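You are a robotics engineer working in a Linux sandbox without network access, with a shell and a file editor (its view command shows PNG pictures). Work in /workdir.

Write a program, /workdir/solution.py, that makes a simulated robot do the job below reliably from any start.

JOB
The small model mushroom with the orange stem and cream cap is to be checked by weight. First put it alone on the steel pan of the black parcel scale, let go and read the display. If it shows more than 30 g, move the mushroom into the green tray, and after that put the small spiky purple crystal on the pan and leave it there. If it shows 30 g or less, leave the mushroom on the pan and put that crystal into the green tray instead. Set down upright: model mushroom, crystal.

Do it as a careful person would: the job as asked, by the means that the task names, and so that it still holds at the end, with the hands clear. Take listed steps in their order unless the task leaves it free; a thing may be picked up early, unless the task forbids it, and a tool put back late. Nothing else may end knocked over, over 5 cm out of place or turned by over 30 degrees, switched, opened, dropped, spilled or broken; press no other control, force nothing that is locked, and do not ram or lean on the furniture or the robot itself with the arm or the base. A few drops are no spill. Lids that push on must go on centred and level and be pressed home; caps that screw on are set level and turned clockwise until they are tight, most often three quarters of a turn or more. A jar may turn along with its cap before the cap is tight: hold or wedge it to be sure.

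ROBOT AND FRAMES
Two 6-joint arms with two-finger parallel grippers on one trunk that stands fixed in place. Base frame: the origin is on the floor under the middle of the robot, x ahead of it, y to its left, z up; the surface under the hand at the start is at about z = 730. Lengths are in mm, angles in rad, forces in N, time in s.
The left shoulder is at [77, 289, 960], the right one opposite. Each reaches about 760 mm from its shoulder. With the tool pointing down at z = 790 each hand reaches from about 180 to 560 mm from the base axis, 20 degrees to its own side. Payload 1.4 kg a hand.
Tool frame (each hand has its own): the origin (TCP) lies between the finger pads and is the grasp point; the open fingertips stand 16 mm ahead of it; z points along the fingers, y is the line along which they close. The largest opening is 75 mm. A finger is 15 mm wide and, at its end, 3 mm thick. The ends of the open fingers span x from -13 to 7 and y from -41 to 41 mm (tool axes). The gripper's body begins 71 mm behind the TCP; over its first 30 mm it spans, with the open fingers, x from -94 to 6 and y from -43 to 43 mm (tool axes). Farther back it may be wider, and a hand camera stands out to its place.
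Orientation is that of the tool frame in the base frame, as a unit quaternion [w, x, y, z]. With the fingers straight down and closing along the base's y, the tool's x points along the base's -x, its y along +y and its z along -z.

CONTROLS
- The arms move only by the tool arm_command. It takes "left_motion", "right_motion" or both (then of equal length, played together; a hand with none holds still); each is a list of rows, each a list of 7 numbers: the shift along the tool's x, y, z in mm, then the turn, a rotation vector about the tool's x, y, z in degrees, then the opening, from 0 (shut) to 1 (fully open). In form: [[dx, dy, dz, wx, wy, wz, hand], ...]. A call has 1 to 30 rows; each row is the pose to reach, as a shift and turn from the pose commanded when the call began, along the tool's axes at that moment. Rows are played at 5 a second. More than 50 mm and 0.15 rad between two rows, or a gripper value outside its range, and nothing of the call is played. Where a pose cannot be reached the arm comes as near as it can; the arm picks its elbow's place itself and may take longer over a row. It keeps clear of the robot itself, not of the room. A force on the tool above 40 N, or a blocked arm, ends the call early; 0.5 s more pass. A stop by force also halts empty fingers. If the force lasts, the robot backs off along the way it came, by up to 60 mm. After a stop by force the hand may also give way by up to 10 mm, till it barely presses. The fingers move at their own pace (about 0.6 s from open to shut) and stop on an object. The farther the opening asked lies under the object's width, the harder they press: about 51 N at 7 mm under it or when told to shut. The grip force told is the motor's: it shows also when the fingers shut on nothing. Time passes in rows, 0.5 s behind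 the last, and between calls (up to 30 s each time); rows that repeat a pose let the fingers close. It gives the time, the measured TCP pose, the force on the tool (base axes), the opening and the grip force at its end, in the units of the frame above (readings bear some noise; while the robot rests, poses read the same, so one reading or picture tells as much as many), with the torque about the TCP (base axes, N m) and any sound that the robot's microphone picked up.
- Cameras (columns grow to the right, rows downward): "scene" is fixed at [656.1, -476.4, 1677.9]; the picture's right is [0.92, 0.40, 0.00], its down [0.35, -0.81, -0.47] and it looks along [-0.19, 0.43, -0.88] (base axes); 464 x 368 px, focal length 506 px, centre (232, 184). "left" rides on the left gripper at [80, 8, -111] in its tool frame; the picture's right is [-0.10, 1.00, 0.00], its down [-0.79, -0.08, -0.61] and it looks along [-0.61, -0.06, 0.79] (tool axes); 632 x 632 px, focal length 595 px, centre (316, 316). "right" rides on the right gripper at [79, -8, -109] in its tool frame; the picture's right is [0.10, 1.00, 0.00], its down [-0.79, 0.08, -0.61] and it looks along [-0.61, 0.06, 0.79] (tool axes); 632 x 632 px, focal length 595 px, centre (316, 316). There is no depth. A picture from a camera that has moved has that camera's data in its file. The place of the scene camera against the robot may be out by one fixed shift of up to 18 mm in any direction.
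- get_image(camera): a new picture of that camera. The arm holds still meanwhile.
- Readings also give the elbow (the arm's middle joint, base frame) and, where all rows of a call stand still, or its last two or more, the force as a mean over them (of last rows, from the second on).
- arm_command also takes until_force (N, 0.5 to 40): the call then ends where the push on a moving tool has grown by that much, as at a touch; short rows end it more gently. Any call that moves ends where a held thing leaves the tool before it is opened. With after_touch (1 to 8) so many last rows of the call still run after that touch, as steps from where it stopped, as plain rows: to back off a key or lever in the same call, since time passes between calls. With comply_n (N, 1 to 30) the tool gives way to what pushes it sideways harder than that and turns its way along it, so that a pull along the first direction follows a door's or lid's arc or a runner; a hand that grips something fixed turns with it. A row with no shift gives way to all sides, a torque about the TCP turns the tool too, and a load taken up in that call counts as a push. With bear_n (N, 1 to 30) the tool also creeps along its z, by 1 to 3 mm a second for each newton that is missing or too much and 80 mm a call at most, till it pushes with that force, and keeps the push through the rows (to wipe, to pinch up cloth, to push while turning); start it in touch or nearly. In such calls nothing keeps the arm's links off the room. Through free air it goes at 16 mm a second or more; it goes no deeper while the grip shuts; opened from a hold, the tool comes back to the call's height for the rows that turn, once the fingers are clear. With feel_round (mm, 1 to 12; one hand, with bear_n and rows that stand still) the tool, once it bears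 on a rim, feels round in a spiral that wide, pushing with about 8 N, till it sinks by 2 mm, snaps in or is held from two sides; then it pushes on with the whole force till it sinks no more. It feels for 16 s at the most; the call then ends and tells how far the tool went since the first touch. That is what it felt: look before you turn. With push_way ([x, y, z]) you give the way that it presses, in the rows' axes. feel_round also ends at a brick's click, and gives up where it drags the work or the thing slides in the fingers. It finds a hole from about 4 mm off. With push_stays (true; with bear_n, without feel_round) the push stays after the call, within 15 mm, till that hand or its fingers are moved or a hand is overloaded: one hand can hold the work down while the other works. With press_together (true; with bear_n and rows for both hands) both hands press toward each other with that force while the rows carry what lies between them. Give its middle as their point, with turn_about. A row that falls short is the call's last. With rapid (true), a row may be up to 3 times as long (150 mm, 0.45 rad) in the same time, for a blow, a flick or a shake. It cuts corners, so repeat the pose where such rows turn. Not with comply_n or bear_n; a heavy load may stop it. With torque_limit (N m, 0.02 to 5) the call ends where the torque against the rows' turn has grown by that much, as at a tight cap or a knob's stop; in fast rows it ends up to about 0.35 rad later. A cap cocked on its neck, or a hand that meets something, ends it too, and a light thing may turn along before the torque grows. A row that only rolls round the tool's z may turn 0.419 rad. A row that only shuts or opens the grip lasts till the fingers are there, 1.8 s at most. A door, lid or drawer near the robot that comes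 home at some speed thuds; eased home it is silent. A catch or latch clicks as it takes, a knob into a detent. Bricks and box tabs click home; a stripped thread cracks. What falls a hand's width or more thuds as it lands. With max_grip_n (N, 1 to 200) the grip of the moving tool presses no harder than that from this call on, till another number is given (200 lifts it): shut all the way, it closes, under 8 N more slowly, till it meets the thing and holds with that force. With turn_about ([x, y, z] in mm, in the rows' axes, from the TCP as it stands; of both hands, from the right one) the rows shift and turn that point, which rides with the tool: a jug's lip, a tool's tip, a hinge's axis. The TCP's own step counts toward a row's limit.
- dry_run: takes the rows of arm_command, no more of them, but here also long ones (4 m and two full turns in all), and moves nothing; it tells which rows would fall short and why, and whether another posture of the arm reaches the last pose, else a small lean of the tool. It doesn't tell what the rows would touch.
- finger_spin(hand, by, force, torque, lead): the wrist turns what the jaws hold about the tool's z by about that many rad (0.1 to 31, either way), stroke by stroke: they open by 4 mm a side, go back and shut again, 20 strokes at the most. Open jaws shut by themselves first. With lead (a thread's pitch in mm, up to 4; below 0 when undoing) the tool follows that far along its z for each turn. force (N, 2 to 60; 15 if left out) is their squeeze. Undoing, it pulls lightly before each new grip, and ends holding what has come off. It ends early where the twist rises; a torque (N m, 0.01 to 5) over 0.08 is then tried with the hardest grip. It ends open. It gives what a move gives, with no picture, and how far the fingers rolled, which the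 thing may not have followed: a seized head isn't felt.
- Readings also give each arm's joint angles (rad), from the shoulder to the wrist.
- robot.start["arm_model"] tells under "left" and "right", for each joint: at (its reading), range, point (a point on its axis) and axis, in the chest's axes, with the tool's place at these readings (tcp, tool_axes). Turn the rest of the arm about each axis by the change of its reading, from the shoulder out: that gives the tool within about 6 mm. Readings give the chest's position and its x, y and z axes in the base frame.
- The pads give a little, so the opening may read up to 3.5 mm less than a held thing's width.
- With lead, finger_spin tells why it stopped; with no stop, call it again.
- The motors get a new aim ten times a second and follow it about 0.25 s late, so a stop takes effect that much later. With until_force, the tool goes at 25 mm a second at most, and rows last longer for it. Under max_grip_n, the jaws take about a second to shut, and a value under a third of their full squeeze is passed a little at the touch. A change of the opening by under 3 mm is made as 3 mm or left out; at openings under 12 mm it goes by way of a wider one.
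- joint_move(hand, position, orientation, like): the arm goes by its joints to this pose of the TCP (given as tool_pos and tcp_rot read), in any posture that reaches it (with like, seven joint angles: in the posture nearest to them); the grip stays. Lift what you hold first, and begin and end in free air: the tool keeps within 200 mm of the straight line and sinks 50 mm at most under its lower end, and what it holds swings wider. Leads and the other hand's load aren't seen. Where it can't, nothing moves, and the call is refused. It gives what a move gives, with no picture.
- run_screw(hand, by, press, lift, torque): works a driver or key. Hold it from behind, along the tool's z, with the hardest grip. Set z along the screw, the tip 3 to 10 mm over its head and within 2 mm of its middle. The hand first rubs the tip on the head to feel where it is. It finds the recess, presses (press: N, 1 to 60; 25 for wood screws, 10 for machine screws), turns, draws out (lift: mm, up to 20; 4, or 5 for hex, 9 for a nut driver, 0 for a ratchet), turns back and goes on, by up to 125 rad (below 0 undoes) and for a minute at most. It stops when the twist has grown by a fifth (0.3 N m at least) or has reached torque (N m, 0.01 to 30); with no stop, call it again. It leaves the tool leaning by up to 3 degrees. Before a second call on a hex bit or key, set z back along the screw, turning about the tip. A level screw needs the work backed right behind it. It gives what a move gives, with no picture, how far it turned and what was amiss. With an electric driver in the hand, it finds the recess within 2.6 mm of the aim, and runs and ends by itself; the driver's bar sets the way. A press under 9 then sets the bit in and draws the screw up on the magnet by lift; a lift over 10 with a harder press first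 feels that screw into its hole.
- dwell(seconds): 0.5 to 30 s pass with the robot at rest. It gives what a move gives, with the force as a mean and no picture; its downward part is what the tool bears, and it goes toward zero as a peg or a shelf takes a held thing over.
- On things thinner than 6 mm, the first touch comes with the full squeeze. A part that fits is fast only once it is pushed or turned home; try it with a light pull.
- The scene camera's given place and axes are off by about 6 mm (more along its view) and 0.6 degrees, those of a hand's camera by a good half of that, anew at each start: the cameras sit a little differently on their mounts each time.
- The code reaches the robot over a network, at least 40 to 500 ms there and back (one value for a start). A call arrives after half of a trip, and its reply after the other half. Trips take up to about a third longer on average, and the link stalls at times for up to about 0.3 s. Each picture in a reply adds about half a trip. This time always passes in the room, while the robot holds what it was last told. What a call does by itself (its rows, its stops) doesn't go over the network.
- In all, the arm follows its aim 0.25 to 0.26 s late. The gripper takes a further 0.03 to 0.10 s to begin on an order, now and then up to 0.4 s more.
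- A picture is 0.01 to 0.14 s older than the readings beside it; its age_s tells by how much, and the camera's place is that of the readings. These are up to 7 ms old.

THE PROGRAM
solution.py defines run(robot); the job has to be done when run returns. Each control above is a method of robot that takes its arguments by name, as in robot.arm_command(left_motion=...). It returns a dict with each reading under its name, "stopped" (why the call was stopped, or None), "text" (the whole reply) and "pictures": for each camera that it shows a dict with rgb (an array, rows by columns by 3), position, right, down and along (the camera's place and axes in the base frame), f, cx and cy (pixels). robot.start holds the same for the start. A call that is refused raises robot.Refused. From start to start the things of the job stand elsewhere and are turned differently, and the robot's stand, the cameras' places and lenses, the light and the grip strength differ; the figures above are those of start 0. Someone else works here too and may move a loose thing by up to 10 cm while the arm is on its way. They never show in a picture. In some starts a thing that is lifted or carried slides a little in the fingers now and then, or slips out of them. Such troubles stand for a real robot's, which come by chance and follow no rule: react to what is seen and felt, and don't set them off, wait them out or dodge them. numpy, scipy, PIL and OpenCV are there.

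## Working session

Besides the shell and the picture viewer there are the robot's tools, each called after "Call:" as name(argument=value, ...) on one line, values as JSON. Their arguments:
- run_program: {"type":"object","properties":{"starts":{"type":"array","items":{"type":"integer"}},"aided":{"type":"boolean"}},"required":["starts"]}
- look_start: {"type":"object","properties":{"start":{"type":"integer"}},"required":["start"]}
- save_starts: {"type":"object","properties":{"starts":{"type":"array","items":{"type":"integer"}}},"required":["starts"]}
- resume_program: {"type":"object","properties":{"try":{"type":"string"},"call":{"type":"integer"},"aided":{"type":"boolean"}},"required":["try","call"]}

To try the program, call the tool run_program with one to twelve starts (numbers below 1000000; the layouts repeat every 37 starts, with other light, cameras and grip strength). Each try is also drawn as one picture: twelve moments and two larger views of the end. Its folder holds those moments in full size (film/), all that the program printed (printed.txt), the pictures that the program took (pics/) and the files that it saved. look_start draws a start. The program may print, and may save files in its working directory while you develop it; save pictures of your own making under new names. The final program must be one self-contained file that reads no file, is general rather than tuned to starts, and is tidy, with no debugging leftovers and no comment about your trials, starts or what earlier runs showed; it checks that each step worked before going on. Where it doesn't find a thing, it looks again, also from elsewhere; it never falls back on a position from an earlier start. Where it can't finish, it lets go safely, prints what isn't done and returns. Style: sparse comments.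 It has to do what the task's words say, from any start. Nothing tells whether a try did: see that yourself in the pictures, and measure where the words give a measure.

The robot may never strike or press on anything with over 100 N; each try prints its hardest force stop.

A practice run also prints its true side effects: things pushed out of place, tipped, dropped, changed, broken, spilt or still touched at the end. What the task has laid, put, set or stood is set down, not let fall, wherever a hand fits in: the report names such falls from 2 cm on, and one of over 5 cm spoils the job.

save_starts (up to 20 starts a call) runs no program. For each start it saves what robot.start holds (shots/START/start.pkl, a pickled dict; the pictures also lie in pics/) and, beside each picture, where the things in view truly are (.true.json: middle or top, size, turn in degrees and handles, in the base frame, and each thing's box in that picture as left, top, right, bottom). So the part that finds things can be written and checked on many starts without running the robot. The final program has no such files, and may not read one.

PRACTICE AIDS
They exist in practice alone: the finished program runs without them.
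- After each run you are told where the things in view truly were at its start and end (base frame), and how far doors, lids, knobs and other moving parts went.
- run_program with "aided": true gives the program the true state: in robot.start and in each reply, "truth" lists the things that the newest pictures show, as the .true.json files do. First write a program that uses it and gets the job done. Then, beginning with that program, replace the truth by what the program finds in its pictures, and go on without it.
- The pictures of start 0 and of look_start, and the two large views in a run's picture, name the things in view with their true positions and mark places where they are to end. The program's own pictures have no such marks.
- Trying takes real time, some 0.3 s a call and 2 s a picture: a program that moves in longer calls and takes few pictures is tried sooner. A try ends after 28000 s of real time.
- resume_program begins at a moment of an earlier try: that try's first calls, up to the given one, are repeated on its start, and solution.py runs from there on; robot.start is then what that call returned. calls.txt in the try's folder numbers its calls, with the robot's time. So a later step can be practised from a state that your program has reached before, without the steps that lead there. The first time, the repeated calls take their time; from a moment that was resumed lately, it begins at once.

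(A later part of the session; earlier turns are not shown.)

View /workdir/runs/068_start516/film.png

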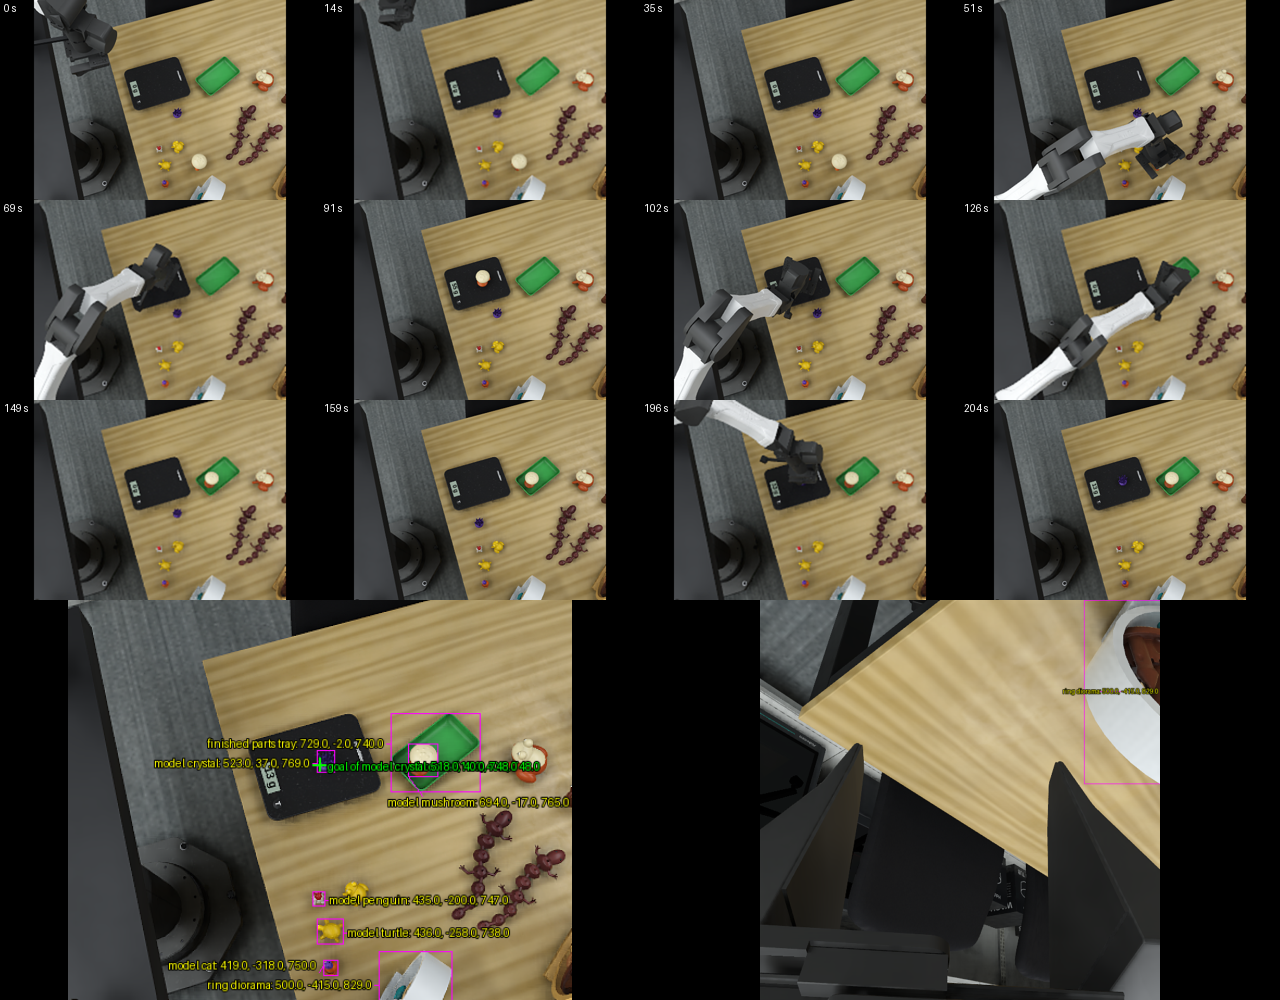

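View /workdir/runs/068_start510/film.png

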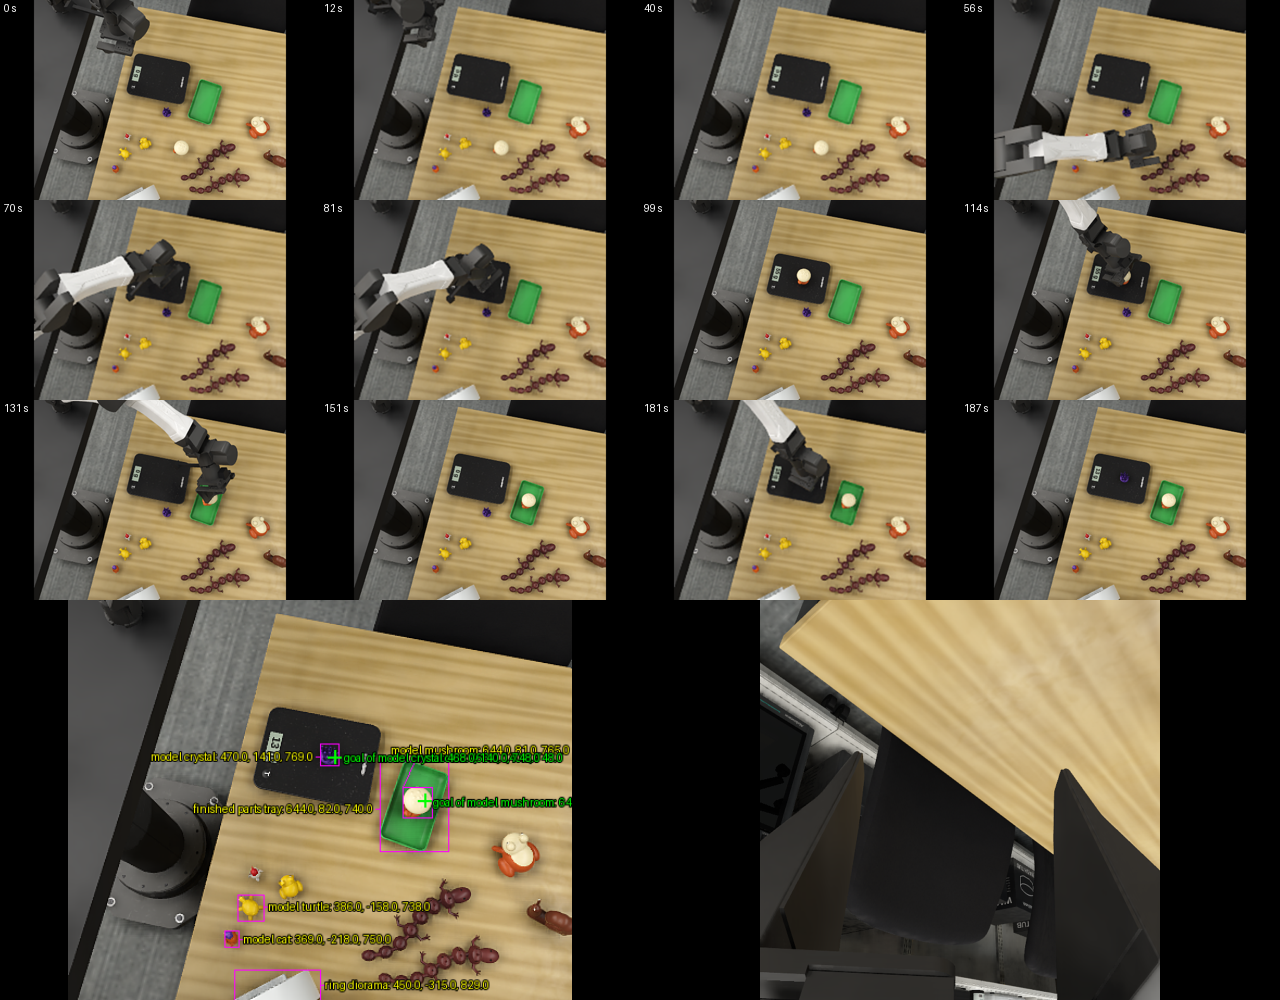

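Call:
run_program(starts=[482,484,486,488,490,492,494,496,498,500,503,507])

```text
start 482: the program ran to its end; ended at 210 s after 135 calls; force stops 0; side effects: none; picture: runs/069_start482/film.png
truly, at the start (base frame, mm): model mushroom middle [552.0, -199.0, 761.0], turned 63.0 degrees; parcel scale pan top [468.0, 90.0, 748.0], turned -90.0 degrees; finished parts tray middle [663.0, 55.0, 740.0], turned -13.0 degrees; model crystal middle [552.0, -130.0, 751.0], turned 59.0 degrees; ring diorama middle [450.0, -365.0, 829.0], turned -142.0 degrees; parcel scale tare button middle [364.0, 35.0, 749.0], slid to -0.0 (shut 0.0, open 2.0); parcel scale middle [450.0, 90.0, 739.0], turned -90.0 degrees; model cat middle [369.0, -268.0, 750.0], turned -126.0 degrees; model turtle middle [386.0, -208.0, 738.0], turned -121.0 degrees; model penguin middle [385.0, -150.0, 747.0], turned -144.0 degrees; model frog middle [450.0, -160.0, 745.0], turned -142.0 degrees
truly, at the end (base frame, mm): model mushroom middle [650.0, 54.0, 765.0], turned 154.0 degrees; parcel scale pan top [468.0, 90.0, 748.0], turned -90.0 degrees; finished parts tray middle [663.0, 55.0, 740.0], turned -13.0 degrees; model crystal middle [469.0, 88.0, 769.0], turned 84.0 degrees; ring diorama middle [450.0, -365.0, 829.0], turned -142.0 degrees; model cat middle [369.0, -268.0, 750.0], turned -126.0 degrees; model turtle middle [386.0, -208.0, 738.0], turned -121.0 degrees
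truly, parts that move: parcel scale tare button slides from 0 (shut) to 2 (open) mm: -0 at the start, -0 to -0 on the way, -0 at the end; first jointed lizard sixth link turns from -30 (shut) to 30 (open) degrees: -14 at the start, -14 to -14 on the way, -14 at the end; first jointed lizard fifth link turns from -30 (shut) to 30 (open) degrees: -22 at the start, -22 to -22 on the way, -22 at the end; first jointed lizard fourth link turns from -30 (shut) to 30 (open) degrees: -16 at the start, -16 to -16 on the way, -16 at the end; first jointed lizard third link turns from -30 (shut) to 30 (open) degrees: 8 at the start, 8 to 8 on the way, 8 at the end; first jointed lizard second link turns from -30 (shut) to 30 (open) degrees: 18 at the start, 18 to 18 on the way, 18 at the end; second jointed lizard sixth link turns from -30 (shut) to 30 (open) degrees: -14 at the start, -14 to -14 on the way, -14 at the end; first jointed lizard first link turns from -30 (shut) to 30 (open) degrees: 14 at the start, 14 to 14 on the way, 14 at the end
The display shows 55 g.
Done.

start 484: the program ran to its end; ended at 198 s after 141 calls; force stops 0; side effects: none; picture: runs/069_start484/film.png
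truly, at the start (base frame, mm): model mushroom middle [532.0, -228.0, 761.0], turned -139.0 degrees; parcel scale pan top [468.0, 90.0, 748.0], turned -90.0 degrees; finished parts tray middle [664.0, 168.0, 740.0], turned -151.0 degrees; model crystal middle [374.0, -64.0, 751.0], turned -20.0 degrees; parcel scale middle [450.0, 90.0, 739.0], turned -90.0 degrees; parcel scale tare button middle [364.0, 35.0, 749.0], slid to -0.0 (shut 0.0, open 2.0); ring diorama middle [450.0, -365.0, 829.0], turned -142.0 degrees; model cat middle [369.0, -268.0, 750.0], turned -126.0 degrees; model turtle middle [386.0, -208.0, 738.0], turned -121.0 degrees; model penguin middle [385.0, -150.0, 747.0], turned -144.0 degrees; model frog middle [450.0, -160.0, 745.0], turned -142.0 degrees
truly, at the end (base frame, mm): model mushroom middle [670.0, 169.0, 765.0], turned 21.0 degrees; parcel scale pan top [468.0, 90.0, 748.0], turned -90.0 degrees; finished parts tray middle [664.0, 168.0, 740.0], turned -151.0 degrees; model crystal middle [470.0, 94.0, 769.0], turned 3.0 degrees; ring diorama middle [450.0, -365.0, 829.0], turned -142.0 degrees; model cat middle [369.0, -268.0, 750.0], turned -126.0 degrees; model turtle middle [386.0, -208.0, 738.0], turned -121.0 degrees
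truly, parts that move: parcel scale tare button slides from 0 (shut) to 2 (open) mm: -0 at the start, -0 to -0 on the way, -0 at the end; first jointed lizard sixth link turns from -30 (shut) to 30 (open) degrees: -14 at the start, -14 to -14 on the way, -14 at the end; first jointed lizard fifth link turns from -30 (shut) to 30 (open) degrees: -22 at the start, -22 to -22 on the way, -22 at the end; first jointed lizard fourth link turns from -30 (shut) to 30 (open) degrees: -16 at the start, -16 to -16 on the way, -16 at the end; first jointed lizard third link turns from -30 (shut) to 30 (open) degrees: 8 at the start, 8 to 8 on the way, 8 at the end; first jointed lizard second link turns from -30 (shut) to 30 (open) degrees: 18 at the start, 18 to 18 on the way, 18 at the end; second jointed lizard sixth link turns from -30 (shut) to 30 (open) degrees: -14 at the start, -14 to -14 on the way, -14 at the end; first jointed lizard first link turns from -30 (shut) to 30 (open) degrees: 14 at the start, 14 to 14 on the way, 14 at the end
The display shows 55 g.
Done.

start 486: the program ran to its end; ended at 173 s after 130 calls; force stops 0; side effects: none; picture: runs/069_start486/film.png
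truly, at the start (base frame, mm): model mushroom middle [563.0, -235.0, 761.0], turned -171.0 degrees; parcel scale pan top [468.0, 90.0, 748.0], turned -90.0 degrees; finished parts tray middle [655.0, 105.0, 740.0], turned 112.0 degrees; model crystal middle [416.0, -32.0, 751.0], turned 120.0 degrees; parcel scale middle [450.0, 90.0, 739.0], turned -90.0 degrees; parcel scale tare button middle [364.0, 35.0, 749.0], slid to -0.0 (shut 0.0, open 2.0); ring diorama middle [450.0, -365.0, 829.0], turned -142.0 degrees; model cat middle [369.0, -268.0, 750.0], turned -126.0 degrees; model turtle middle [386.0, -208.0, 738.0], turned -121.0 degrees; model penguin middle [385.0, -150.0, 747.0], turned -144.0 degrees; model frog middle [450.0, -160.0, 745.0], turned -142.0 degrees
truly, at the end (base frame, mm): model mushroom middle [659.0, 103.0, 765.0], turned -88.0 degrees; parcel scale pan top [468.0, 90.0, 748.0], turned -90.0 degrees; finished parts tray middle [655.0, 105.0, 740.0], turned 112.0 degrees; model crystal middle [468.0, 94.0, 769.0], turned 139.0 degrees; ring diorama middle [450.0, -365.0, 829.0], turned -142.0 degrees; model cat middle [369.0, -268.0, 750.0], turned -126.0 degrees; model turtle middle [386.0, -208.0, 738.0], turned -121.0 degrees
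truly, parts that move: parcel scale tare button slides from 0 (shut) to 2 (open) mm: -0 at the start, -0 to -0 on the way, -0 at the end; first jointed lizard sixth link turns from -30 (shut) to 30 (open) degrees: -14 at the start, -14 to -14 on the way, -14 at the end; first jointed lizard fifth link turns from -30 (shut) to 30 (open) degrees: -22 at the start, -22 to -22 on the way, -22 at the end; first jointed lizard fourth link turns from -30 (shut) to 30 (open) degrees: -16 at the start, -16 to -16 on the way, -16 at the end; first jointed lizard third link turns from -30 (shut) to 30 (open) degrees: 8 at the start, 8 to 8 on the way, 8 at the end; first jointed lizard second link turns from -30 (shut) to 30 (open) degrees: 18 at the start, 18 to 18 on the way, 18 at the end; second jointed lizard sixth link turns from -30 (shut) to 30 (open) degrees: -14 at the start, -14 to -14 on the way, -14 at the end; first jointed lizard first link turns from -30 (shut) to 30 (open) degrees: 14 at the start, 14 to 14 on the way, 14 at the end
The display shows 55 g.
Done.

start 488: the program ran to its end; ended at 170 s after 147 calls; force stops 0; side effects: none; picture: runs/069_start488/film.png
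truly, at the start (base frame, mm): model mushroom middle [513.0, -217.0, 761.0], turned -165.0 degrees; parcel scale pan top [418.0, 90.0, 748.0], turned -90.0 degrees; finished parts tray middle [651.0, 166.0, 740.0], turned -61.0 degrees; model crystal middle [361.0, -68.0, 751.0], turned 142.0 degrees; ring diorama middle [400.0, -365.0, 829.0], turned -142.0 degrees; parcel scale tare button middle [314.0, 35.0, 749.0], slid to -0.0 (shut 0.0, open 2.0); parcel scale middle [400.0, 90.0, 739.0], turned -90.0 degrees; model cat middle [319.0, -268.0, 750.0], turned -126.0 degrees; model turtle middle [336.0, -208.0, 738.0], turned -121.0 degrees; model penguin middle [335.0, -150.0, 747.0], turned -144.0 degrees; model frog middle [400.0, -160.0, 745.0], turned -142.0 degrees; first jointed lizard sixth link middle [560.0, -248.0, 735.0], turned to -14.0 degrees (shut -30.0, open 30.0); second jointed lizard sixth link middle [595.0, -280.0, 735.0], turned to -14.0 degrees (shut -30.0, open 30.0)
truly, at the end (base frame, mm): model mushroom middle [652.0, 165.0, 765.0], turned -54.0 degrees; parcel scale pan top [418.0, 90.0, 748.0], turned -90.0 degrees; finished parts tray middle [651.0, 166.0, 740.0], turned -61.0 degrees; model crystal middle [418.0, 96.0, 769.0], turned 162.0 degrees; ring diorama middle [400.0, -365.0, 829.0], turned -142.0 degrees; model cat middle [319.0, -268.0, 750.0], turned -126.0 degrees; model turtle middle [336.0, -208.0, 738.0], turned -121.0 degrees; model penguin middle [335.0, -150.0, 747.0], turned -144.0 degrees; model frog middle [400.0, -160.0, 745.0], turned -142.0 degrees
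truly, parts that move: parcel scale tare button slides from 0 (shut) to 2 (open) mm: -0 at the start, -0 to -0 on the way, -0 at the end; first jointed lizard sixth link turns from -30 (shut) to 30 (open) degrees: -14 at the start, -14 to -14 on the way, -14 at the end; second jointed lizard sixth link turns from -30 (shut) to 30 (open) degrees: -14 at the start, -14 to -14 on the way, -14 at the end; first jointed lizard fifth link turns from -30 (shut) to 30 (open) degrees: -22 at the start, -22 to -22 on the way, -22 at the end; first jointed lizard fourth link turns from -30 (shut) to 30 (open) degrees: -16 at the start, -16 to -16 on the way, -16 at the end; first jointed lizard third link turns from -30 (shut) to 30 (open) degrees: 8 at the start, 8 to 8 on the way, 8 at the end; first jointed lizard second link turns from -30 (shut) to 30 (open) degrees: 18 at the start, 18 to 18 on the way, 18 at the end; second jointed lizard fifth link turns from -30 (shut) to 30 (open) degrees: -22 at the start, -22 to -22 on the way, -22 at the end
The display shows 55 g.
Done.

start 490: the program ran to its end; ended at 219 s after 155 calls; force stops 0; side effects: none; picture: runs/069_start490/film.png
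truly, at the start (base frame, mm): model mushroom middle [590.0, -227.0, 761.0], turned -32.0 degrees; parcel scale pan top [518.0, 90.0, 748.0], turned -90.0 degrees; finished parts tray middle [716.0, 47.0, 740.0], turned -14.0 degrees; model crystal middle [452.0, -79.0, 751.0], turned 13.0 degrees; parcel scale tare button middle [414.0, 35.0, 749.0], slid to -0.0 (shut 0.0, open 2.0); ring diorama middle [500.0, -365.0, 829.0], turned -142.0 degrees; parcel scale middle [500.0, 90.0, 739.0], turned -90.0 degrees; model cat middle [419.0, -268.0, 750.0], turned -126.0 degrees; model penguin middle [435.0, -150.0, 747.0], turned -144.0 degrees; model turtle middle [436.0, -208.0, 738.0], turned -121.0 degrees; model frog middle [500.0, -160.0, 745.0], turned -142.0 degrees
truly, at the end (base frame, mm): model mushroom middle [691.0, 56.0, 765.0], turned -30.0 degrees; parcel scale pan top [518.0, 90.0, 748.0], turned -90.0 degrees; finished parts tray middle [716.0, 47.0, 740.0], turned -14.0 degrees; model crystal middle [524.0, 88.0, 769.0], turned 33.0 degrees; ring diorama middle [500.0, -365.0, 829.0], turned -142.0 degrees; model cat middle [419.0, -268.0, 750.0], turned -126.0 degrees; model turtle middle [436.0, -208.0, 738.0], turned -121.0 degrees
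truly, parts that move: parcel scale tare button slides from 0 (shut) to 2 (open) mm: -0 at the start, -0 to -0 on the way, -0 at the end; first jointed lizard sixth link turns from -30 (shut) to 30 (open) degrees: -14 at the start, -14 to -14 on the way, -14 at the end; first jointed lizard fifth link turns from -30 (shut) to 30 (open) degrees: -22 at the start, -22 to -22 on the way, -22 at the end; first jointed lizard fourth link turns from -30 (shut) to 30 (open) degrees: -16 at the start, -16 to -16 on the way, -16 at the end; second jointed lizard sixth link turns from -30 (shut) to 30 (open) degrees: -14 at the start, -14 to -14 on the way, -14 at the end; first jointed lizard third link turns from -30 (shut) to 30 (open) degrees: 8 at the start, 8 to 8 on the way, 8 at the end; first jointed lizard second link turns from -30 (shut) to 30 (open) degrees: 18 at the start, 18 to 18 on the way, 18 at the end; first jointed lizard first link turns from -30 (shut) to 30 (open) degrees: 14 at the start, 14 to 14 on the way, 14 at the end
Trying again: the mushroom is not where it was.
The display shows 55 g.
Done.

start 492: the program ran to its end; ended at 744 s after 306 calls; force stops 0; side effects: mushroom tipped; picture: runs/069_start492/film.png
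truly, at the start (base frame, mm): model mushroom middle [521.0, -163.0, 761.0], turned -121.0 degrees; parcel scale pan top [418.0, 140.0, 748.0], turned -90.0 degrees; finished parts tray middle [624.0, 225.0, 740.0], turned 158.0 degrees; model crystal middle [376.0, 14.0, 751.0], turned 130.0 degrees; ring diorama middle [400.0, -315.0, 829.0], turned -142.0 degrees; parcel scale middle [400.0, 140.0, 739.0], turned -90.0 degrees; parcel scale tare button middle [314.0, 85.0, 749.0], slid to -0.0 (shut 0.0, open 2.0); model cat middle [319.0, -218.0, 750.0], turned -126.0 degrees; model turtle middle [336.0, -158.0, 738.0], turned -121.0 degrees; second jointed lizard sixth link middle [595.0, -230.0, 735.0], turned to -14.0 degrees (shut -30.0, open 30.0); first jointed lizard sixth link middle [560.0, -198.0, 735.0], turned to -14.0 degrees (shut -30.0, open 30.0); ring diorama middle [720.0, -330.0, 829.0], turned -145.0 degrees; model penguin middle [335.0, -100.0, 747.0], turned -144.0 degrees; second jointed lizard fifth link middle [622.0, -229.0, 735.0], turned to -22.0 degrees (shut -30.0, open 30.0); model frog middle [400.0, -110.0, 745.0], turned -142.0 degrees; first jointed lizard fifth link middle [588.0, -186.0, 736.0], turned to -22.0 degrees (shut -30.0, open 30.0)
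truly, at the end (base frame, mm): model mushroom middle [377.0, 116.0, 775.0], turned 17.0 degrees; parcel scale pan top [418.0, 140.0, 748.0], turned -90.0 degrees; finished parts tray middle [653.0, 251.0, 740.0], turned 158.0 degrees; model crystal middle [376.0, 14.0, 751.0], turned 130.0 degrees; ring diorama middle [400.0, -315.0, 829.0], turned -142.0 degrees; model cat middle [319.0, -218.0, 750.0], turned -126.0 degrees; model turtle middle [336.0, -158.0, 738.0], turned -121.0 degrees
truly, parts that move: parcel scale tare button slides from 0 (shut) to 2 (open) mm: -0 at the start, -0 to -0 on the way, -0 at the end; second jointed lizard sixth link turns from -30 (shut) to 30 (open) degrees: -14 at the start, -14 to -14 on the way, -14 at the end; first jointed lizard sixth link turns from -30 (shut) to 30 (open) degrees: -14 at the start, -14 to -14 on the way, -14 at the end; second jointed lizard fifth link turns from -30 (shut) to 30 (open) degrees: -22 at the start, -22 to -22 on the way, -22 at the end; first jointed lizard fifth link turns from -30 (shut) to 30 (open) degrees: -22 at the start, -22 to -22 on the way, -22 at the end; second jointed lizard fourth link turns from -30 (shut) to 30 (open) degrees: -16 at the start, -16 to -16 on the way, -16 at the end; first jointed lizard fourth link turns from -30 (shut) to 30 (open) degrees: -16 at the start, -16 to -16 on the way, -16 at the end; first jointed lizard third link turns from -30 (shut) to 30 (open) degrees: 8 at the start, 8 to 8 on the way, 8 at the end
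Trying again: the mushroom is not where it was.
The display shows 55 g.
Trying again: the left arm stopped: stopped in row 14 (left hand): the held thing left the tool; the commanded pose is now the measured one.
Trying again: the mushroom was not found.
Trying again: the mushroom was not found.
Trying again: the mushroom was not found.
Trying again: the mushroom was not found.
Trying again: the mushroom was not found.
Trying again: the mushroom was not found.
Trying again: the mushroom was not found.
Stopped: the mushroom could not be brought to the tray. Not done: standing the mushroom on the tray; standing the crystal on the pan; the last check.

start 494: the program ran to its end; ended at 176 s after 134 calls; force stops 0; side effects: none; picture: runs/069_start494/film.png
truly, at the start (base frame, mm): model mushroom middle [528.0, -161.0, 761.0], turned -50.0 degrees; parcel scale pan top [418.0, 90.0, 748.0], turned -90.0 degrees; finished parts tray middle [577.0, 82.0, 740.0], turned -92.0 degrees; model crystal middle [418.0, -46.0, 751.0], turned -49.0 degrees; parcel scale tare button middle [314.0, 35.0, 749.0], slid to -0.0 (shut 0.0, open 2.0); ring diorama middle [400.0, -365.0, 829.0], turned -142.0 degrees; parcel scale middle [400.0, 90.0, 739.0], turned -90.0 degrees; model cat middle [319.0, -268.0, 750.0], turned -126.0 degrees; model penguin middle [335.0, -150.0, 747.0], turned -144.0 degrees; model frog middle [400.0, -160.0, 745.0], turned -142.0 degrees; model turtle middle [336.0, -208.0, 738.0], turned -121.0 degrees; first jointed lizard sixth link middle [560.0, -248.0, 735.0], turned to -14.0 degrees (shut -30.0, open 30.0); second jointed lizard sixth link middle [595.0, -280.0, 735.0], turned to -14.0 degrees (shut -30.0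, open 30.0); second jointed lizard fifth link middle [622.0, -279.0, 735.0], turned to -22.0 degrees (shut -30.0, open 30.0); ring diorama middle [720.0, -380.0, 829.0], turned -145.0 degrees; first jointed lizard fifth link middle [587.0, -236.0, 736.0], turned to -22.0 degrees (shut -30.0, open 30.0)
truly, at the end (base frame, mm): model mushroom middle [579.0, 83.0, 765.0], turned 18.0 degrees; parcel scale pan top [418.0, 90.0, 748.0], turned -90.0 degrees; finished parts tray middle [577.0, 82.0, 740.0], turned -92.0 degrees; model crystal middle [424.0, 91.0, 769.0], turned -37.0 degrees; ring diorama middle [400.0, -365.0, 829.0], turned -142.0 degrees; model cat middle [319.0, -268.0, 750.0], turned -126.0 degrees; model turtle middle [336.0, -208.0, 738.0], turned -121.0 degrees; model penguin middle [335.0, -150.0, 747.0], turned -144.0 degrees
truly, parts that move: parcel scale tare button slides from 0 (shut) to 2 (open) mm: -0 at the start, -0 to -0 on the way, -0 at the end; first jointed lizard sixth link turns from -30 (shut) to 30 (open) degrees: -14 at the start, -14 to -14 on the way, -14 at the end; second jointed lizard sixth link turns from -30 (shut) to 30 (open) degrees: -14 at the start, -14 to -14 on the way, -14 at the end; second jointed lizard fifth link turns from -30 (shut) to 30 (open) degrees: -22 at the start, -22 to -22 on the way, -22 at the end; first jointed lizard fifth link turns from -30 (shut) to 30 (open) degrees: -22 at the start, -22 to -22 on the way, -22 at the end; first jointed lizard fourth link turns from -30 (shut) to 30 (open) degrees: -16 at the start, -16 to -16 on the way, -16 at the end; first jointed lizard third link turns from -30 (shut) to 30 (open) degrees: 8 at the start, 8 to 8 on the way, 8 at the end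; first jointed lizard second link turns from -30 (shut) to 30 (open) degrees: 18 at the start, 18 to 18 on the way, 18 at the end
The display shows 55 g.
Trying again: the mushroom is not where it was.
Done.

start 496: the program ran to its end; ended at 178 s after 137 calls; force stops 0; side effects: none; picture: runs/069_start496/film.png
truly, at the start (base frame, mm): model mushroom middle [464.0, -277.0, 761.0], turned -105.0 degrees; parcel scale pan top [468.0, 40.0, 748.0], turned -90.0 degrees; finished parts tray middle [666.0, -1.0, 740.0], turned 158.0 degrees; model crystal middle [505.0, -84.0, 751.0], turned -159.0 degrees; ring diorama middle [450.0, -415.0, 829.0], turned -142.0 degrees; parcel scale tare button middle [364.0, -15.0, 749.0], slid to -0.0 (shut 0.0, open 2.0); model cat middle [369.0, -318.0, 750.0], turned -126.0 degrees; parcel scale middle [450.0, 40.0, 739.0], turned -90.0 degrees; model turtle middle [386.0, -258.0, 738.0], turned -121.0 degrees; model penguin middle [385.0, -200.0, 747.0], turned -144.0 degrees; model frog middle [450.0, -210.0, 745.0], turned -142.0 degrees
truly, at the end (base frame, mm): model mushroom middle [653.0, 4.0, 765.0], turned 13.0 degrees; parcel scale pan top [468.0, 40.0, 748.0], turned -90.0 degrees; finished parts tray middle [666.0, -1.0, 740.0], turned 158.0 degrees; model crystal middle [470.0, 36.0, 769.0], turned -154.0 degrees; ring diorama middle [450.0, -415.0, 829.0], turned -142.0 degrees; model cat middle [369.0, -318.0, 750.0], turned -126.0 degrees; model turtle middle [386.0, -258.0, 738.0], turned -121.0 degrees; model penguin middle [385.0, -200.0, 747.0], turned -144.0 degrees; model frog middle [450.0, -210.0, 745.0], turned -142.0 degrees
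truly, parts that move: parcel scale tare button slides from 0 (shut) to 2 (open) mm: -0 at the start, -0 to -0 on the way, -0 at the end; first jointed lizard sixth link turns from -30 (shut) to 30 (open) degrees: -14 at the start, -14 to -14 on the way, -14 at the end; first jointed lizard fifth link turns from -30 (shut) to 30 (open) degrees: -22 at the start, -22 to -22 on the way, -22 at the end; first jointed lizard fourth link turns from -30 (shut) to 30 (open) degrees: -16 at the start, -16 to -16 on the way, -16 at the end; first jointed lizard third link turns from -30 (shut) to 30 (open) degrees: 8 at the start, 8 to 8 on the way, 8 at the end; first jointed lizard second link turns from -30 (shut) to 30 (open) degrees: 18 at the start, 18 to 18 on the way, 18 at the end; second jointed lizard fifth link turns from -30 (shut) to 30 (open) degrees: -22 at the start, -22 to -22 on the way, -22 at the end; second jointed lizard fourth link turns from -30 (shut) to 30 (open) degrees: -16 at the start, -16 to -16 on the way, -16 at the end
The display shows 55 g.
Trying again: the mushroom is not where it was set down.
Done.

start 498: the program ran to its end; ended at 273 s after 167 calls; force stops 0; side effects: none; picture: runs/069_start498/film.png
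truly, at the start (base frame, mm): model mushroom middle [560.0, -248.0, 761.0], turned -65.0 degrees; parcel scale pan top [468.0, 40.0, 748.0], turned -90.0 degrees; finished parts tray middle [690.0, 26.0, 740.0], turned -73.0 degrees; model crystal middle [538.0, -127.0, 751.0], turned 9.0 degrees; ring diorama middle [450.0, -415.0, 829.0], turned -142.0 degrees; parcel scale tare button middle [364.0, -15.0, 749.0], slid to -0.0 (shut 0.0, open 2.0); parcel scale middle [450.0, 40.0, 739.0], turned -90.0 degrees; model cat middle [369.0, -318.0, 750.0], turned -126.0 degrees; model turtle middle [386.0, -258.0, 738.0], turned -121.0 degrees; model penguin middle [385.0, -200.0, 747.0], turned -144.0 degrees; model frog middle [450.0, -210.0, 745.0], turned -142.0 degrees; first jointed lizard sixth link middle [610.0, -298.0, 735.0], turned to -14.0 degrees (shut -30.0, open 30.0)
truly, at the end (base frame, mm): model mushroom middle [677.0, 46.0, 765.0], turned -138.0 degrees; parcel scale pan top [468.0, 40.0, 748.0], turned -90.0 degrees; finished parts tray middle [690.0, 26.0, 740.0], turned -73.0 degrees; model crystal middle [460.0, 31.0, 769.0], turned 35.0 degrees; ring diorama middle [450.0, -415.0, 829.0], turned -142.0 degrees; model cat middle [369.0, -318.0, 750.0], turned -126.0 degrees; model turtle middle [386.0, -258.0, 738.0], turned -121.0 degrees; model penguin middle [385.0, -200.0, 747.0], turned -144.0 degrees; model frog middle [450.0, -210.0, 745.0], turned -142.0 degrees
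truly, parts that move: parcel scale tare button slides from 0 (shut) to 2 (open) mm: -0 at the start, -0 to -0 on the way, -0 at the end; first jointed lizard sixth link turns from -30 (shut) to 30 (open) degrees: -14 at the start, -14 to -14 on the way, -14 at the end; first jointed lizard fifth link turns from -30 (shut) to 30 (open) degrees: -22 at the start, -22 to -22 on the way, -22 at the end; first jointed lizard fourth link turns from -30 (shut) to 30 (open) degrees: -16 at the start, -16 to -16 on the way, -16 at the end; second jointed lizard sixth link turns from -30 (shut) to 30 (open) degrees: -14 at the start, -14 to -14 on the way, -14 at the end; first jointed lizard third link turns from -30 (shut) to 30 (open) degrees: 8 at the start, 8 to 8 on the way, 8 at the end; first jointed lizard second link turns from -30 (shut) to 30 (open) degrees: 18 at the start, 18 to 18 on the way, 18 at the end; second jointed lizard fifth link turns from -30 (shut) to 30 (open) degrees: -22 at the start, -22 to -22 on the way, -22 at the end
Trying again: the right arm stopped: stopped in row 14 (right hand): the held thing left the tool; the commanded pose is now the measured one.
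Trying again: the mushroom is not where it was set down.
The display shows 55 g.
Done.

start 500: the program ran to its end; ended at 200 s after 149 calls; force stops 0; side effects: none; picture: runs/069_start500/film.png
truly, at the start (base frame, mm): model mushroom middle [499.0, -280.0, 761.0], turned 88.0 degrees; parcel scale pan top [468.0, 40.0, 748.0], turned -90.0 degrees; finished parts tray middle [660.0, -22.0, 740.0], turned 109.0 degrees; model crystal middle [405.0, -106.0, 751.0], turned 123.0 degrees; parcel scale tare button middle [364.0, -15.0, 749.0], slid to -0.0 (shut 0.0, open 2.0); parcel scale middle [450.0, 40.0, 739.0], turned -90.0 degrees; ring diorama middle [450.0, -415.0, 829.0], turned -142.0 degrees; model cat middle [369.0, -318.0, 750.0], turned -126.0 degrees; model penguin middle [385.0, -200.0, 747.0], turned -144.0 degrees; model frog middle [450.0, -210.0, 745.0], turned -142.0 degrees; model turtle middle [386.0, -258.0, 738.0], turned -121.0 degrees
truly, at the end (base frame, mm): model mushroom middle [660.0, -13.0, 765.0], turned -152.0 degrees; parcel scale pan top [468.0, 40.0, 748.0], turned -90.0 degrees; finished parts tray middle [660.0, -22.0, 740.0], turned 109.0 degrees; model crystal middle [466.0, 43.0, 769.0], turned 140.0 degrees; ring diorama middle [450.0, -415.0, 829.0], turned -142.0 degrees; model cat middle [369.0, -318.0, 750.0], turned -126.0 degrees; model turtle middle [386.0, -258.0, 738.0], turned -121.0 degrees; model penguin middle [385.0, -200.0, 747.0], turned -144.0 degrees; model frog middle [450.0, -210.0, 745.0], turned -142.0 degrees
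truly, parts that move: parcel scale tare button slides from 0 (shut) to 2 (open) mm: -0 at the start, -0 to -0 on the way, -0 at the end; first jointed lizard sixth link turns from -30 (shut) to 30 (open) degrees: -14 at the start, -14 to -14 on the way, -14 at the end; first jointed lizard fifth link turns from -30 (shut) to 30 (open) degrees: -22 at the start, -22 to -22 on the way, -22 at the end; first jointed lizard fourth link turns from -30 (shut) to 30 (open) degrees: -16 at the start, -16 to -16 on the way, -16 at the end; first jointed lizard third link turns from -30 (shut) to 30 (open) degrees: 8 at the start, 8 to 8 on the way, 8 at the end; first jointed lizard second link turns from -30 (shut) to 30 (open) degrees: 18 at the start, 18 to 18 on the way, 18 at the end; second jointed lizard sixth link turns from -30 (shut) to 30 (open) degrees: -14 at the start, -14 to -14 on the way, -14 at the end; second jointed lizard fifth link turns from -30 (shut) to 30 (open) degrees: -22 at the start, -22 to -22 on the way, -22 at the end
The display shows 55 g.
Trying again: the mushroom is not where it was.
Done.

start 503: the program ran to its end; ended at 268 s after 146 calls; force stops 0; side effects: none; picture: runs/069_start503/film.png
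truly, at the start (base frame, mm): model mushroom middle [546.0, -184.0, 761.0], turned 178.0 degrees; parcel scale pan top [468.0, 140.0, 748.0], turned -90.0 degrees; finished parts tray middle [675.0, 158.0, 740.0], turned -15.0 degrees; model crystal middle [548.0, 8.0, 751.0], turned 91.0 degrees; parcel scale tare button middle [364.0, 85.0, 749.0], slid to -0.0 (shut 0.0, open 2.0); ring diorama middle [450.0, -315.0, 829.0], turned -142.0 degrees; parcel scale middle [450.0, 140.0, 739.0], turned -90.0 degrees; model cat middle [369.0, -218.0, 750.0], turned -126.0 degrees; model penguin middle [385.0, -100.0, 747.0], turned -144.0 degrees; model turtle middle [386.0, -158.0, 738.0], turned -121.0 degrees; model frog middle [450.0, -110.0, 745.0], turned -142.0 degrees
truly, at the end (base frame, mm): model mushroom middle [666.0, 164.0, 765.0], turned -20.0 degrees; parcel scale pan top [468.0, 140.0, 748.0], turned -90.0 degrees; finished parts tray middle [675.0, 158.0, 740.0], turned -15.0 degrees; model crystal middle [476.0, 138.0, 769.0], turned 100.0 degrees; ring diorama middle [450.0, -315.0, 829.0], turned -142.0 degrees; model cat middle [369.0, -218.0, 750.0], turned -126.0 degrees; model turtle middle [386.0, -158.0, 738.0], turned -121.0 degrees
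truly, parts that move: parcel scale tare button slides from 0 (shut) to 2 (open) mm: -0 at the start, -0 to -0 on the way, -0 at the end; first jointed lizard sixth link turns from -30 (shut) to 30 (open) degrees: -14 at the start, -14 to -14 on the way, -14 at the end; first jointed lizard fifth link turns from -30 (shut) to 30 (open) degrees: -22 at the start, -22 to -22 on the way, -22 at the end; first jointed lizard fourth link turns from -30 (shut) to 30 (open) degrees: -16 at the start, -16 to -16 on the way, -16 at the end; second jointed lizard sixth link turns from -30 (shut) to 30 (open) degrees: -14 at the start, -14 to -14 on the way, -14 at the end; first jointed lizard third link turns from -30 (shut) to 30 (open) degrees: 8 at the start, 8 to 8 on the way, 8 at the end; first jointed lizard second link turns from -30 (shut) to 30 (open) degrees: 18 at the start, 18 to 18 on the way, 18 at the end; first jointed lizard first link turns from -30 (shut) to 30 (open) degrees: 14 at the start, 14 to 14 on the way, 14 at the end
Trying again: the mushroom is not where it was.
The display shows 55 g.
Done.

start 507: the program ran to its end; ended at 212 s after 129 calls; force stops 0; side effects: none; picture: runs/069_start507/film.png
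truly, at the start (base frame, mm): model mushroom middle [653.0, -229.0, 761.0], turned -95.0 degrees; parcel scale pan top [518.0, 140.0, 748.0], turned -90.0 degrees; finished parts tray middle [681.0, 166.0, 740.0], turned 88.0 degrees; model crystal middle [530.0, 10.0, 751.0], turned 107.0 degrees; parcel scale tare button middle [414.0, 85.0, 749.0], slid to -0.0 (shut 0.0, open 2.0); parcel scale middle [500.0, 140.0, 739.0], turned -90.0 degrees; ring diorama middle [500.0, -315.0, 829.0], turned -142.0 degrees; model penguin middle [435.0, -100.0, 747.0], turned -144.0 degrees; model cat middle [420.0, -218.0, 750.0], turned -126.0 degrees; model frog middle [500.0, -110.0, 745.0], turned -142.0 degrees; model turtle middle [436.0, -158.0, 738.0], turned -121.0 degrees
truly, at the end (base frame, mm): model mushroom middle [687.0, 166.0, 765.0], turned 4.0 degrees; parcel scale pan top [518.0, 140.0, 748.0], turned -90.0 degrees; finished parts tray middle [681.0, 166.0, 740.0], turned 88.0 degrees; model crystal middle [524.0, 140.0, 769.0], turned 120.0 degrees; ring diorama middle [500.0, -315.0, 829.0], turned -142.0 degrees; model cat middle [420.0, -218.0, 750.0], turned -126.0 degrees
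truly, parts that move: parcel scale tare button slides from 0 (shut) to 2 (open) mm: -0 at the start, -0 to -0 on the way, -0 at the end; first jointed lizard sixth link turns from -30 (shut) to 30 (open) degrees: -14 at the start, -14 to -14 on the way, -14 at the end; first jointed lizard fifth link turns from -30 (shut) to 30 (open) degrees: -22 at the start, -22 to -22 on the way, -22 at the end; first jointed lizard fourth link turns from -30 (shut) to 30 (open) degrees: -16 at the start, -16 to -16 on the way, -16 at the end; first jointed lizard third link turns from -30 (shut) to 30 (open) degrees: 8 at the start, 8 to 8 on the way, 8 at the end; first jointed lizard second link turns from -30 (shut) to 30 (open) degrees: 18 at the start, 18 to 18 on the way, 18 at the end; second jointed lizard sixth link turns from -30 (shut) to 30 (open) degrees: -14 at the start, -14 to -14 on the way, -14 at the end; second jointed lizard fifth link turns from -30 (shut) to 30 (open) degrees: -22 at the start, -22 to -22 on the way, -22 at the end
The display shows 55 g.
Done.
```

View /workdir/runs/069_start492/film.png

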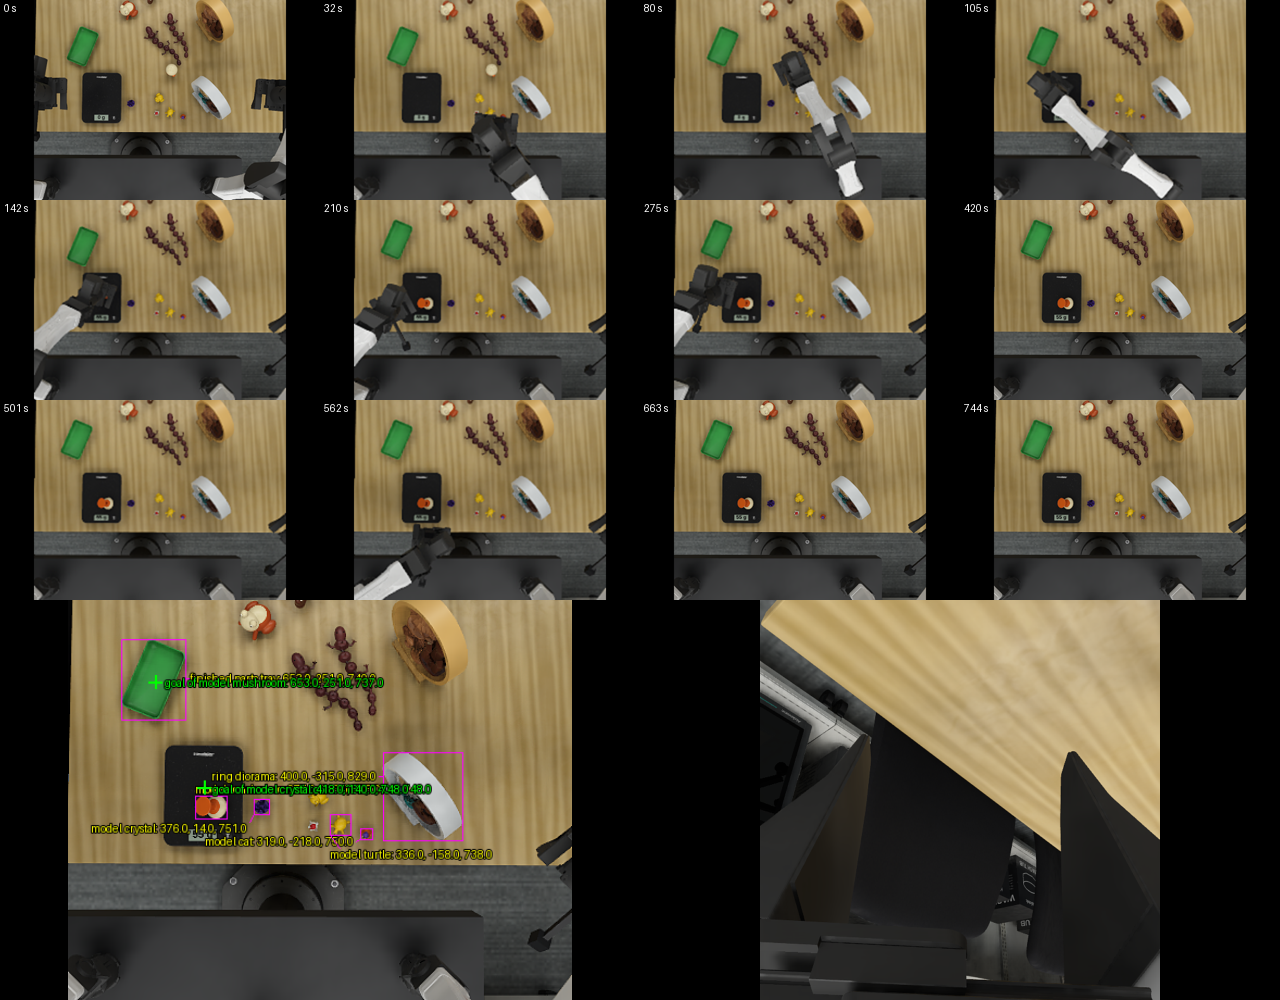

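```bash
cd /workdir && cut -c1-200 runs/069_start492/calls.txt | sed -n 60,135p; ls runs/069_start492/pics | grep png | tr '\n' ' '
```

```text
60 104.6 s arm_command
61 106.7 s arm_command
62 107.1 s get_image
63 112.7 s arm_command
64 116.2 s arm_command
65 116.6 s get_image
66 119.3 s arm_command
67 119.8 s get_image
68 124.4 s arm_command
69 124.8 s get_image
70 125.4 s get_image
71 129.6 s arm_command
72 130.0 s get_image
73 133.5 s arm_command
74 133.8 s get_image
75 138.2 s arm_command
76 138.6 s get_image
77 141.7 s arm_command
78 142.1 s get_image
79 144.6 s get_image
80 145.2 s get_image
81 148.4 s arm_command
82 149.9 s arm_command
83 150.2 s get_image
84 155.0 s arm_command
85 155.3 s get_image
86 158.7 s arm_command
87 159.9 s arm_command
88 160.3 s get_image
89 161.1 s get_image
90 162.8 s arm_command
91 166.9 s arm_command
92 168.4 s arm_command
93 170.0 s arm_command
94 171.7 s arm_command
95 173.7 s arm_command
96 177.4 s arm_command
97 177.7 s get_image
98 181.2 s arm_command
99 181.6 s get_image
100 187.2 s arm_command
101 187.7 s get_image
102 193.0 s arm_command
103 193.3 s get_image
104 198.9 s arm_command
105 199.3 s get_image
106 204.3 s arm_command
107 204.6 s get_image
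108 209.5 s arm_command
109 209.9 s get_image
110 214.6 s arm_command
111 215.0 s get_image
112 221.2 s arm_command
113 221.6 s get_image
114 225.8 s arm_command
115 226.1 s get_image
116 229.3 s arm_command
117 229.7 s get_image
118 234.8 s arm_command
119 235.2 s get_image
120 240.5 s arm_command
121 240.8 s get_image
122 246.8 s arm_command
123 247.2 s get_image
124 252.9 s arm_command
125 253.3 s get_image
126 260.3 s arm_command
127 260.7 s get_image
128 264.1 s arm_command
129 264.5 s get_image
130 269.9 s arm_command
131 270.3 s get_image
132 275.3 s arm_command
133 275.7 s get_image
134 280.8 s arm_command
135 281.1 s get_image
000_left.png 000_right.png 000_scene.png 002_left.png 005_right.png 006_scene.png 008_left.png 011_left.png 013_left.png 016_left.png 018_left.png 022_right.png 025_right.png 027_right.png 030_right.png 032_right.png 035_right.png 037_scene.png 040_right.png 044_scene.png 046_right.png 049_right.png 051_right.png 054_right.png 055_scene.png 056_right.png 060_right.png 063_right.png 064_scene.png 066_right.png 077_right.png 081_left.png 084_left.png 086_scene.png 087_scene.png 089_left.png 092_left.png 094_left.png 097_left.png 098_scene.png 099_left.png 102_left.png 105_left.png 108_left.png 109_scene.png 118_scene.png 120_left.png 123_left.png 125_left.png 128_left.png 130_left.png 133_left.png 135_left.png 138_left.png 140_left.png 142_left.png 145_left.png 147_left.png 149_left.png 152_left.png 155_scene.png 157_left.png 159_left.png 162_left.png 164_left.png 166_left.png 169_left.png 171_left.png 173_left.png 176_left.png 178_left.png 180_left.png 182_left.png 185_left.png 187_left.png 189_scene.png 191_left.png 193_left.png 195_left.png 198_left.png 200_left.png 202_left.png 204_left.png 207_left.png 209_left.png 211_left.png 213_left.png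 215_left.png 218_left.png 220_left.png 222_scene.png 224_left.png 226_left.png 228_left.png 230_left.png 233_left.png 235_left.png 237_left.png 239_left.png 241_left.png 244_left.png 246_left.png 248_left.png 250_left.png 252_left.png 255_scene.png 257_left.png 259_left.png 261_left.png 263_left.png 265_left.png 268_left.png 270_left.png 272_left.png 274_left.png 276_left.png 278_left.png 281_left.png 283_left.png 285_left.png 287_scene.png 289_left.png 291_left.png 293_left.png 295_left.png 297_left.png 300_left.png 302_left.png 304_left.png 306_left.png 308_left.png 310_left.png 312_left.png 315_left.png 317_left.png 319_scene.png 321_left.png 323_left.png 325_left.png 327_left.png 329_left.png 331_left.png 334_left.png 336_left.png 338_left.png 340_left.png 342_left.png 344_left.png 346_left.png 349_left.png 
```

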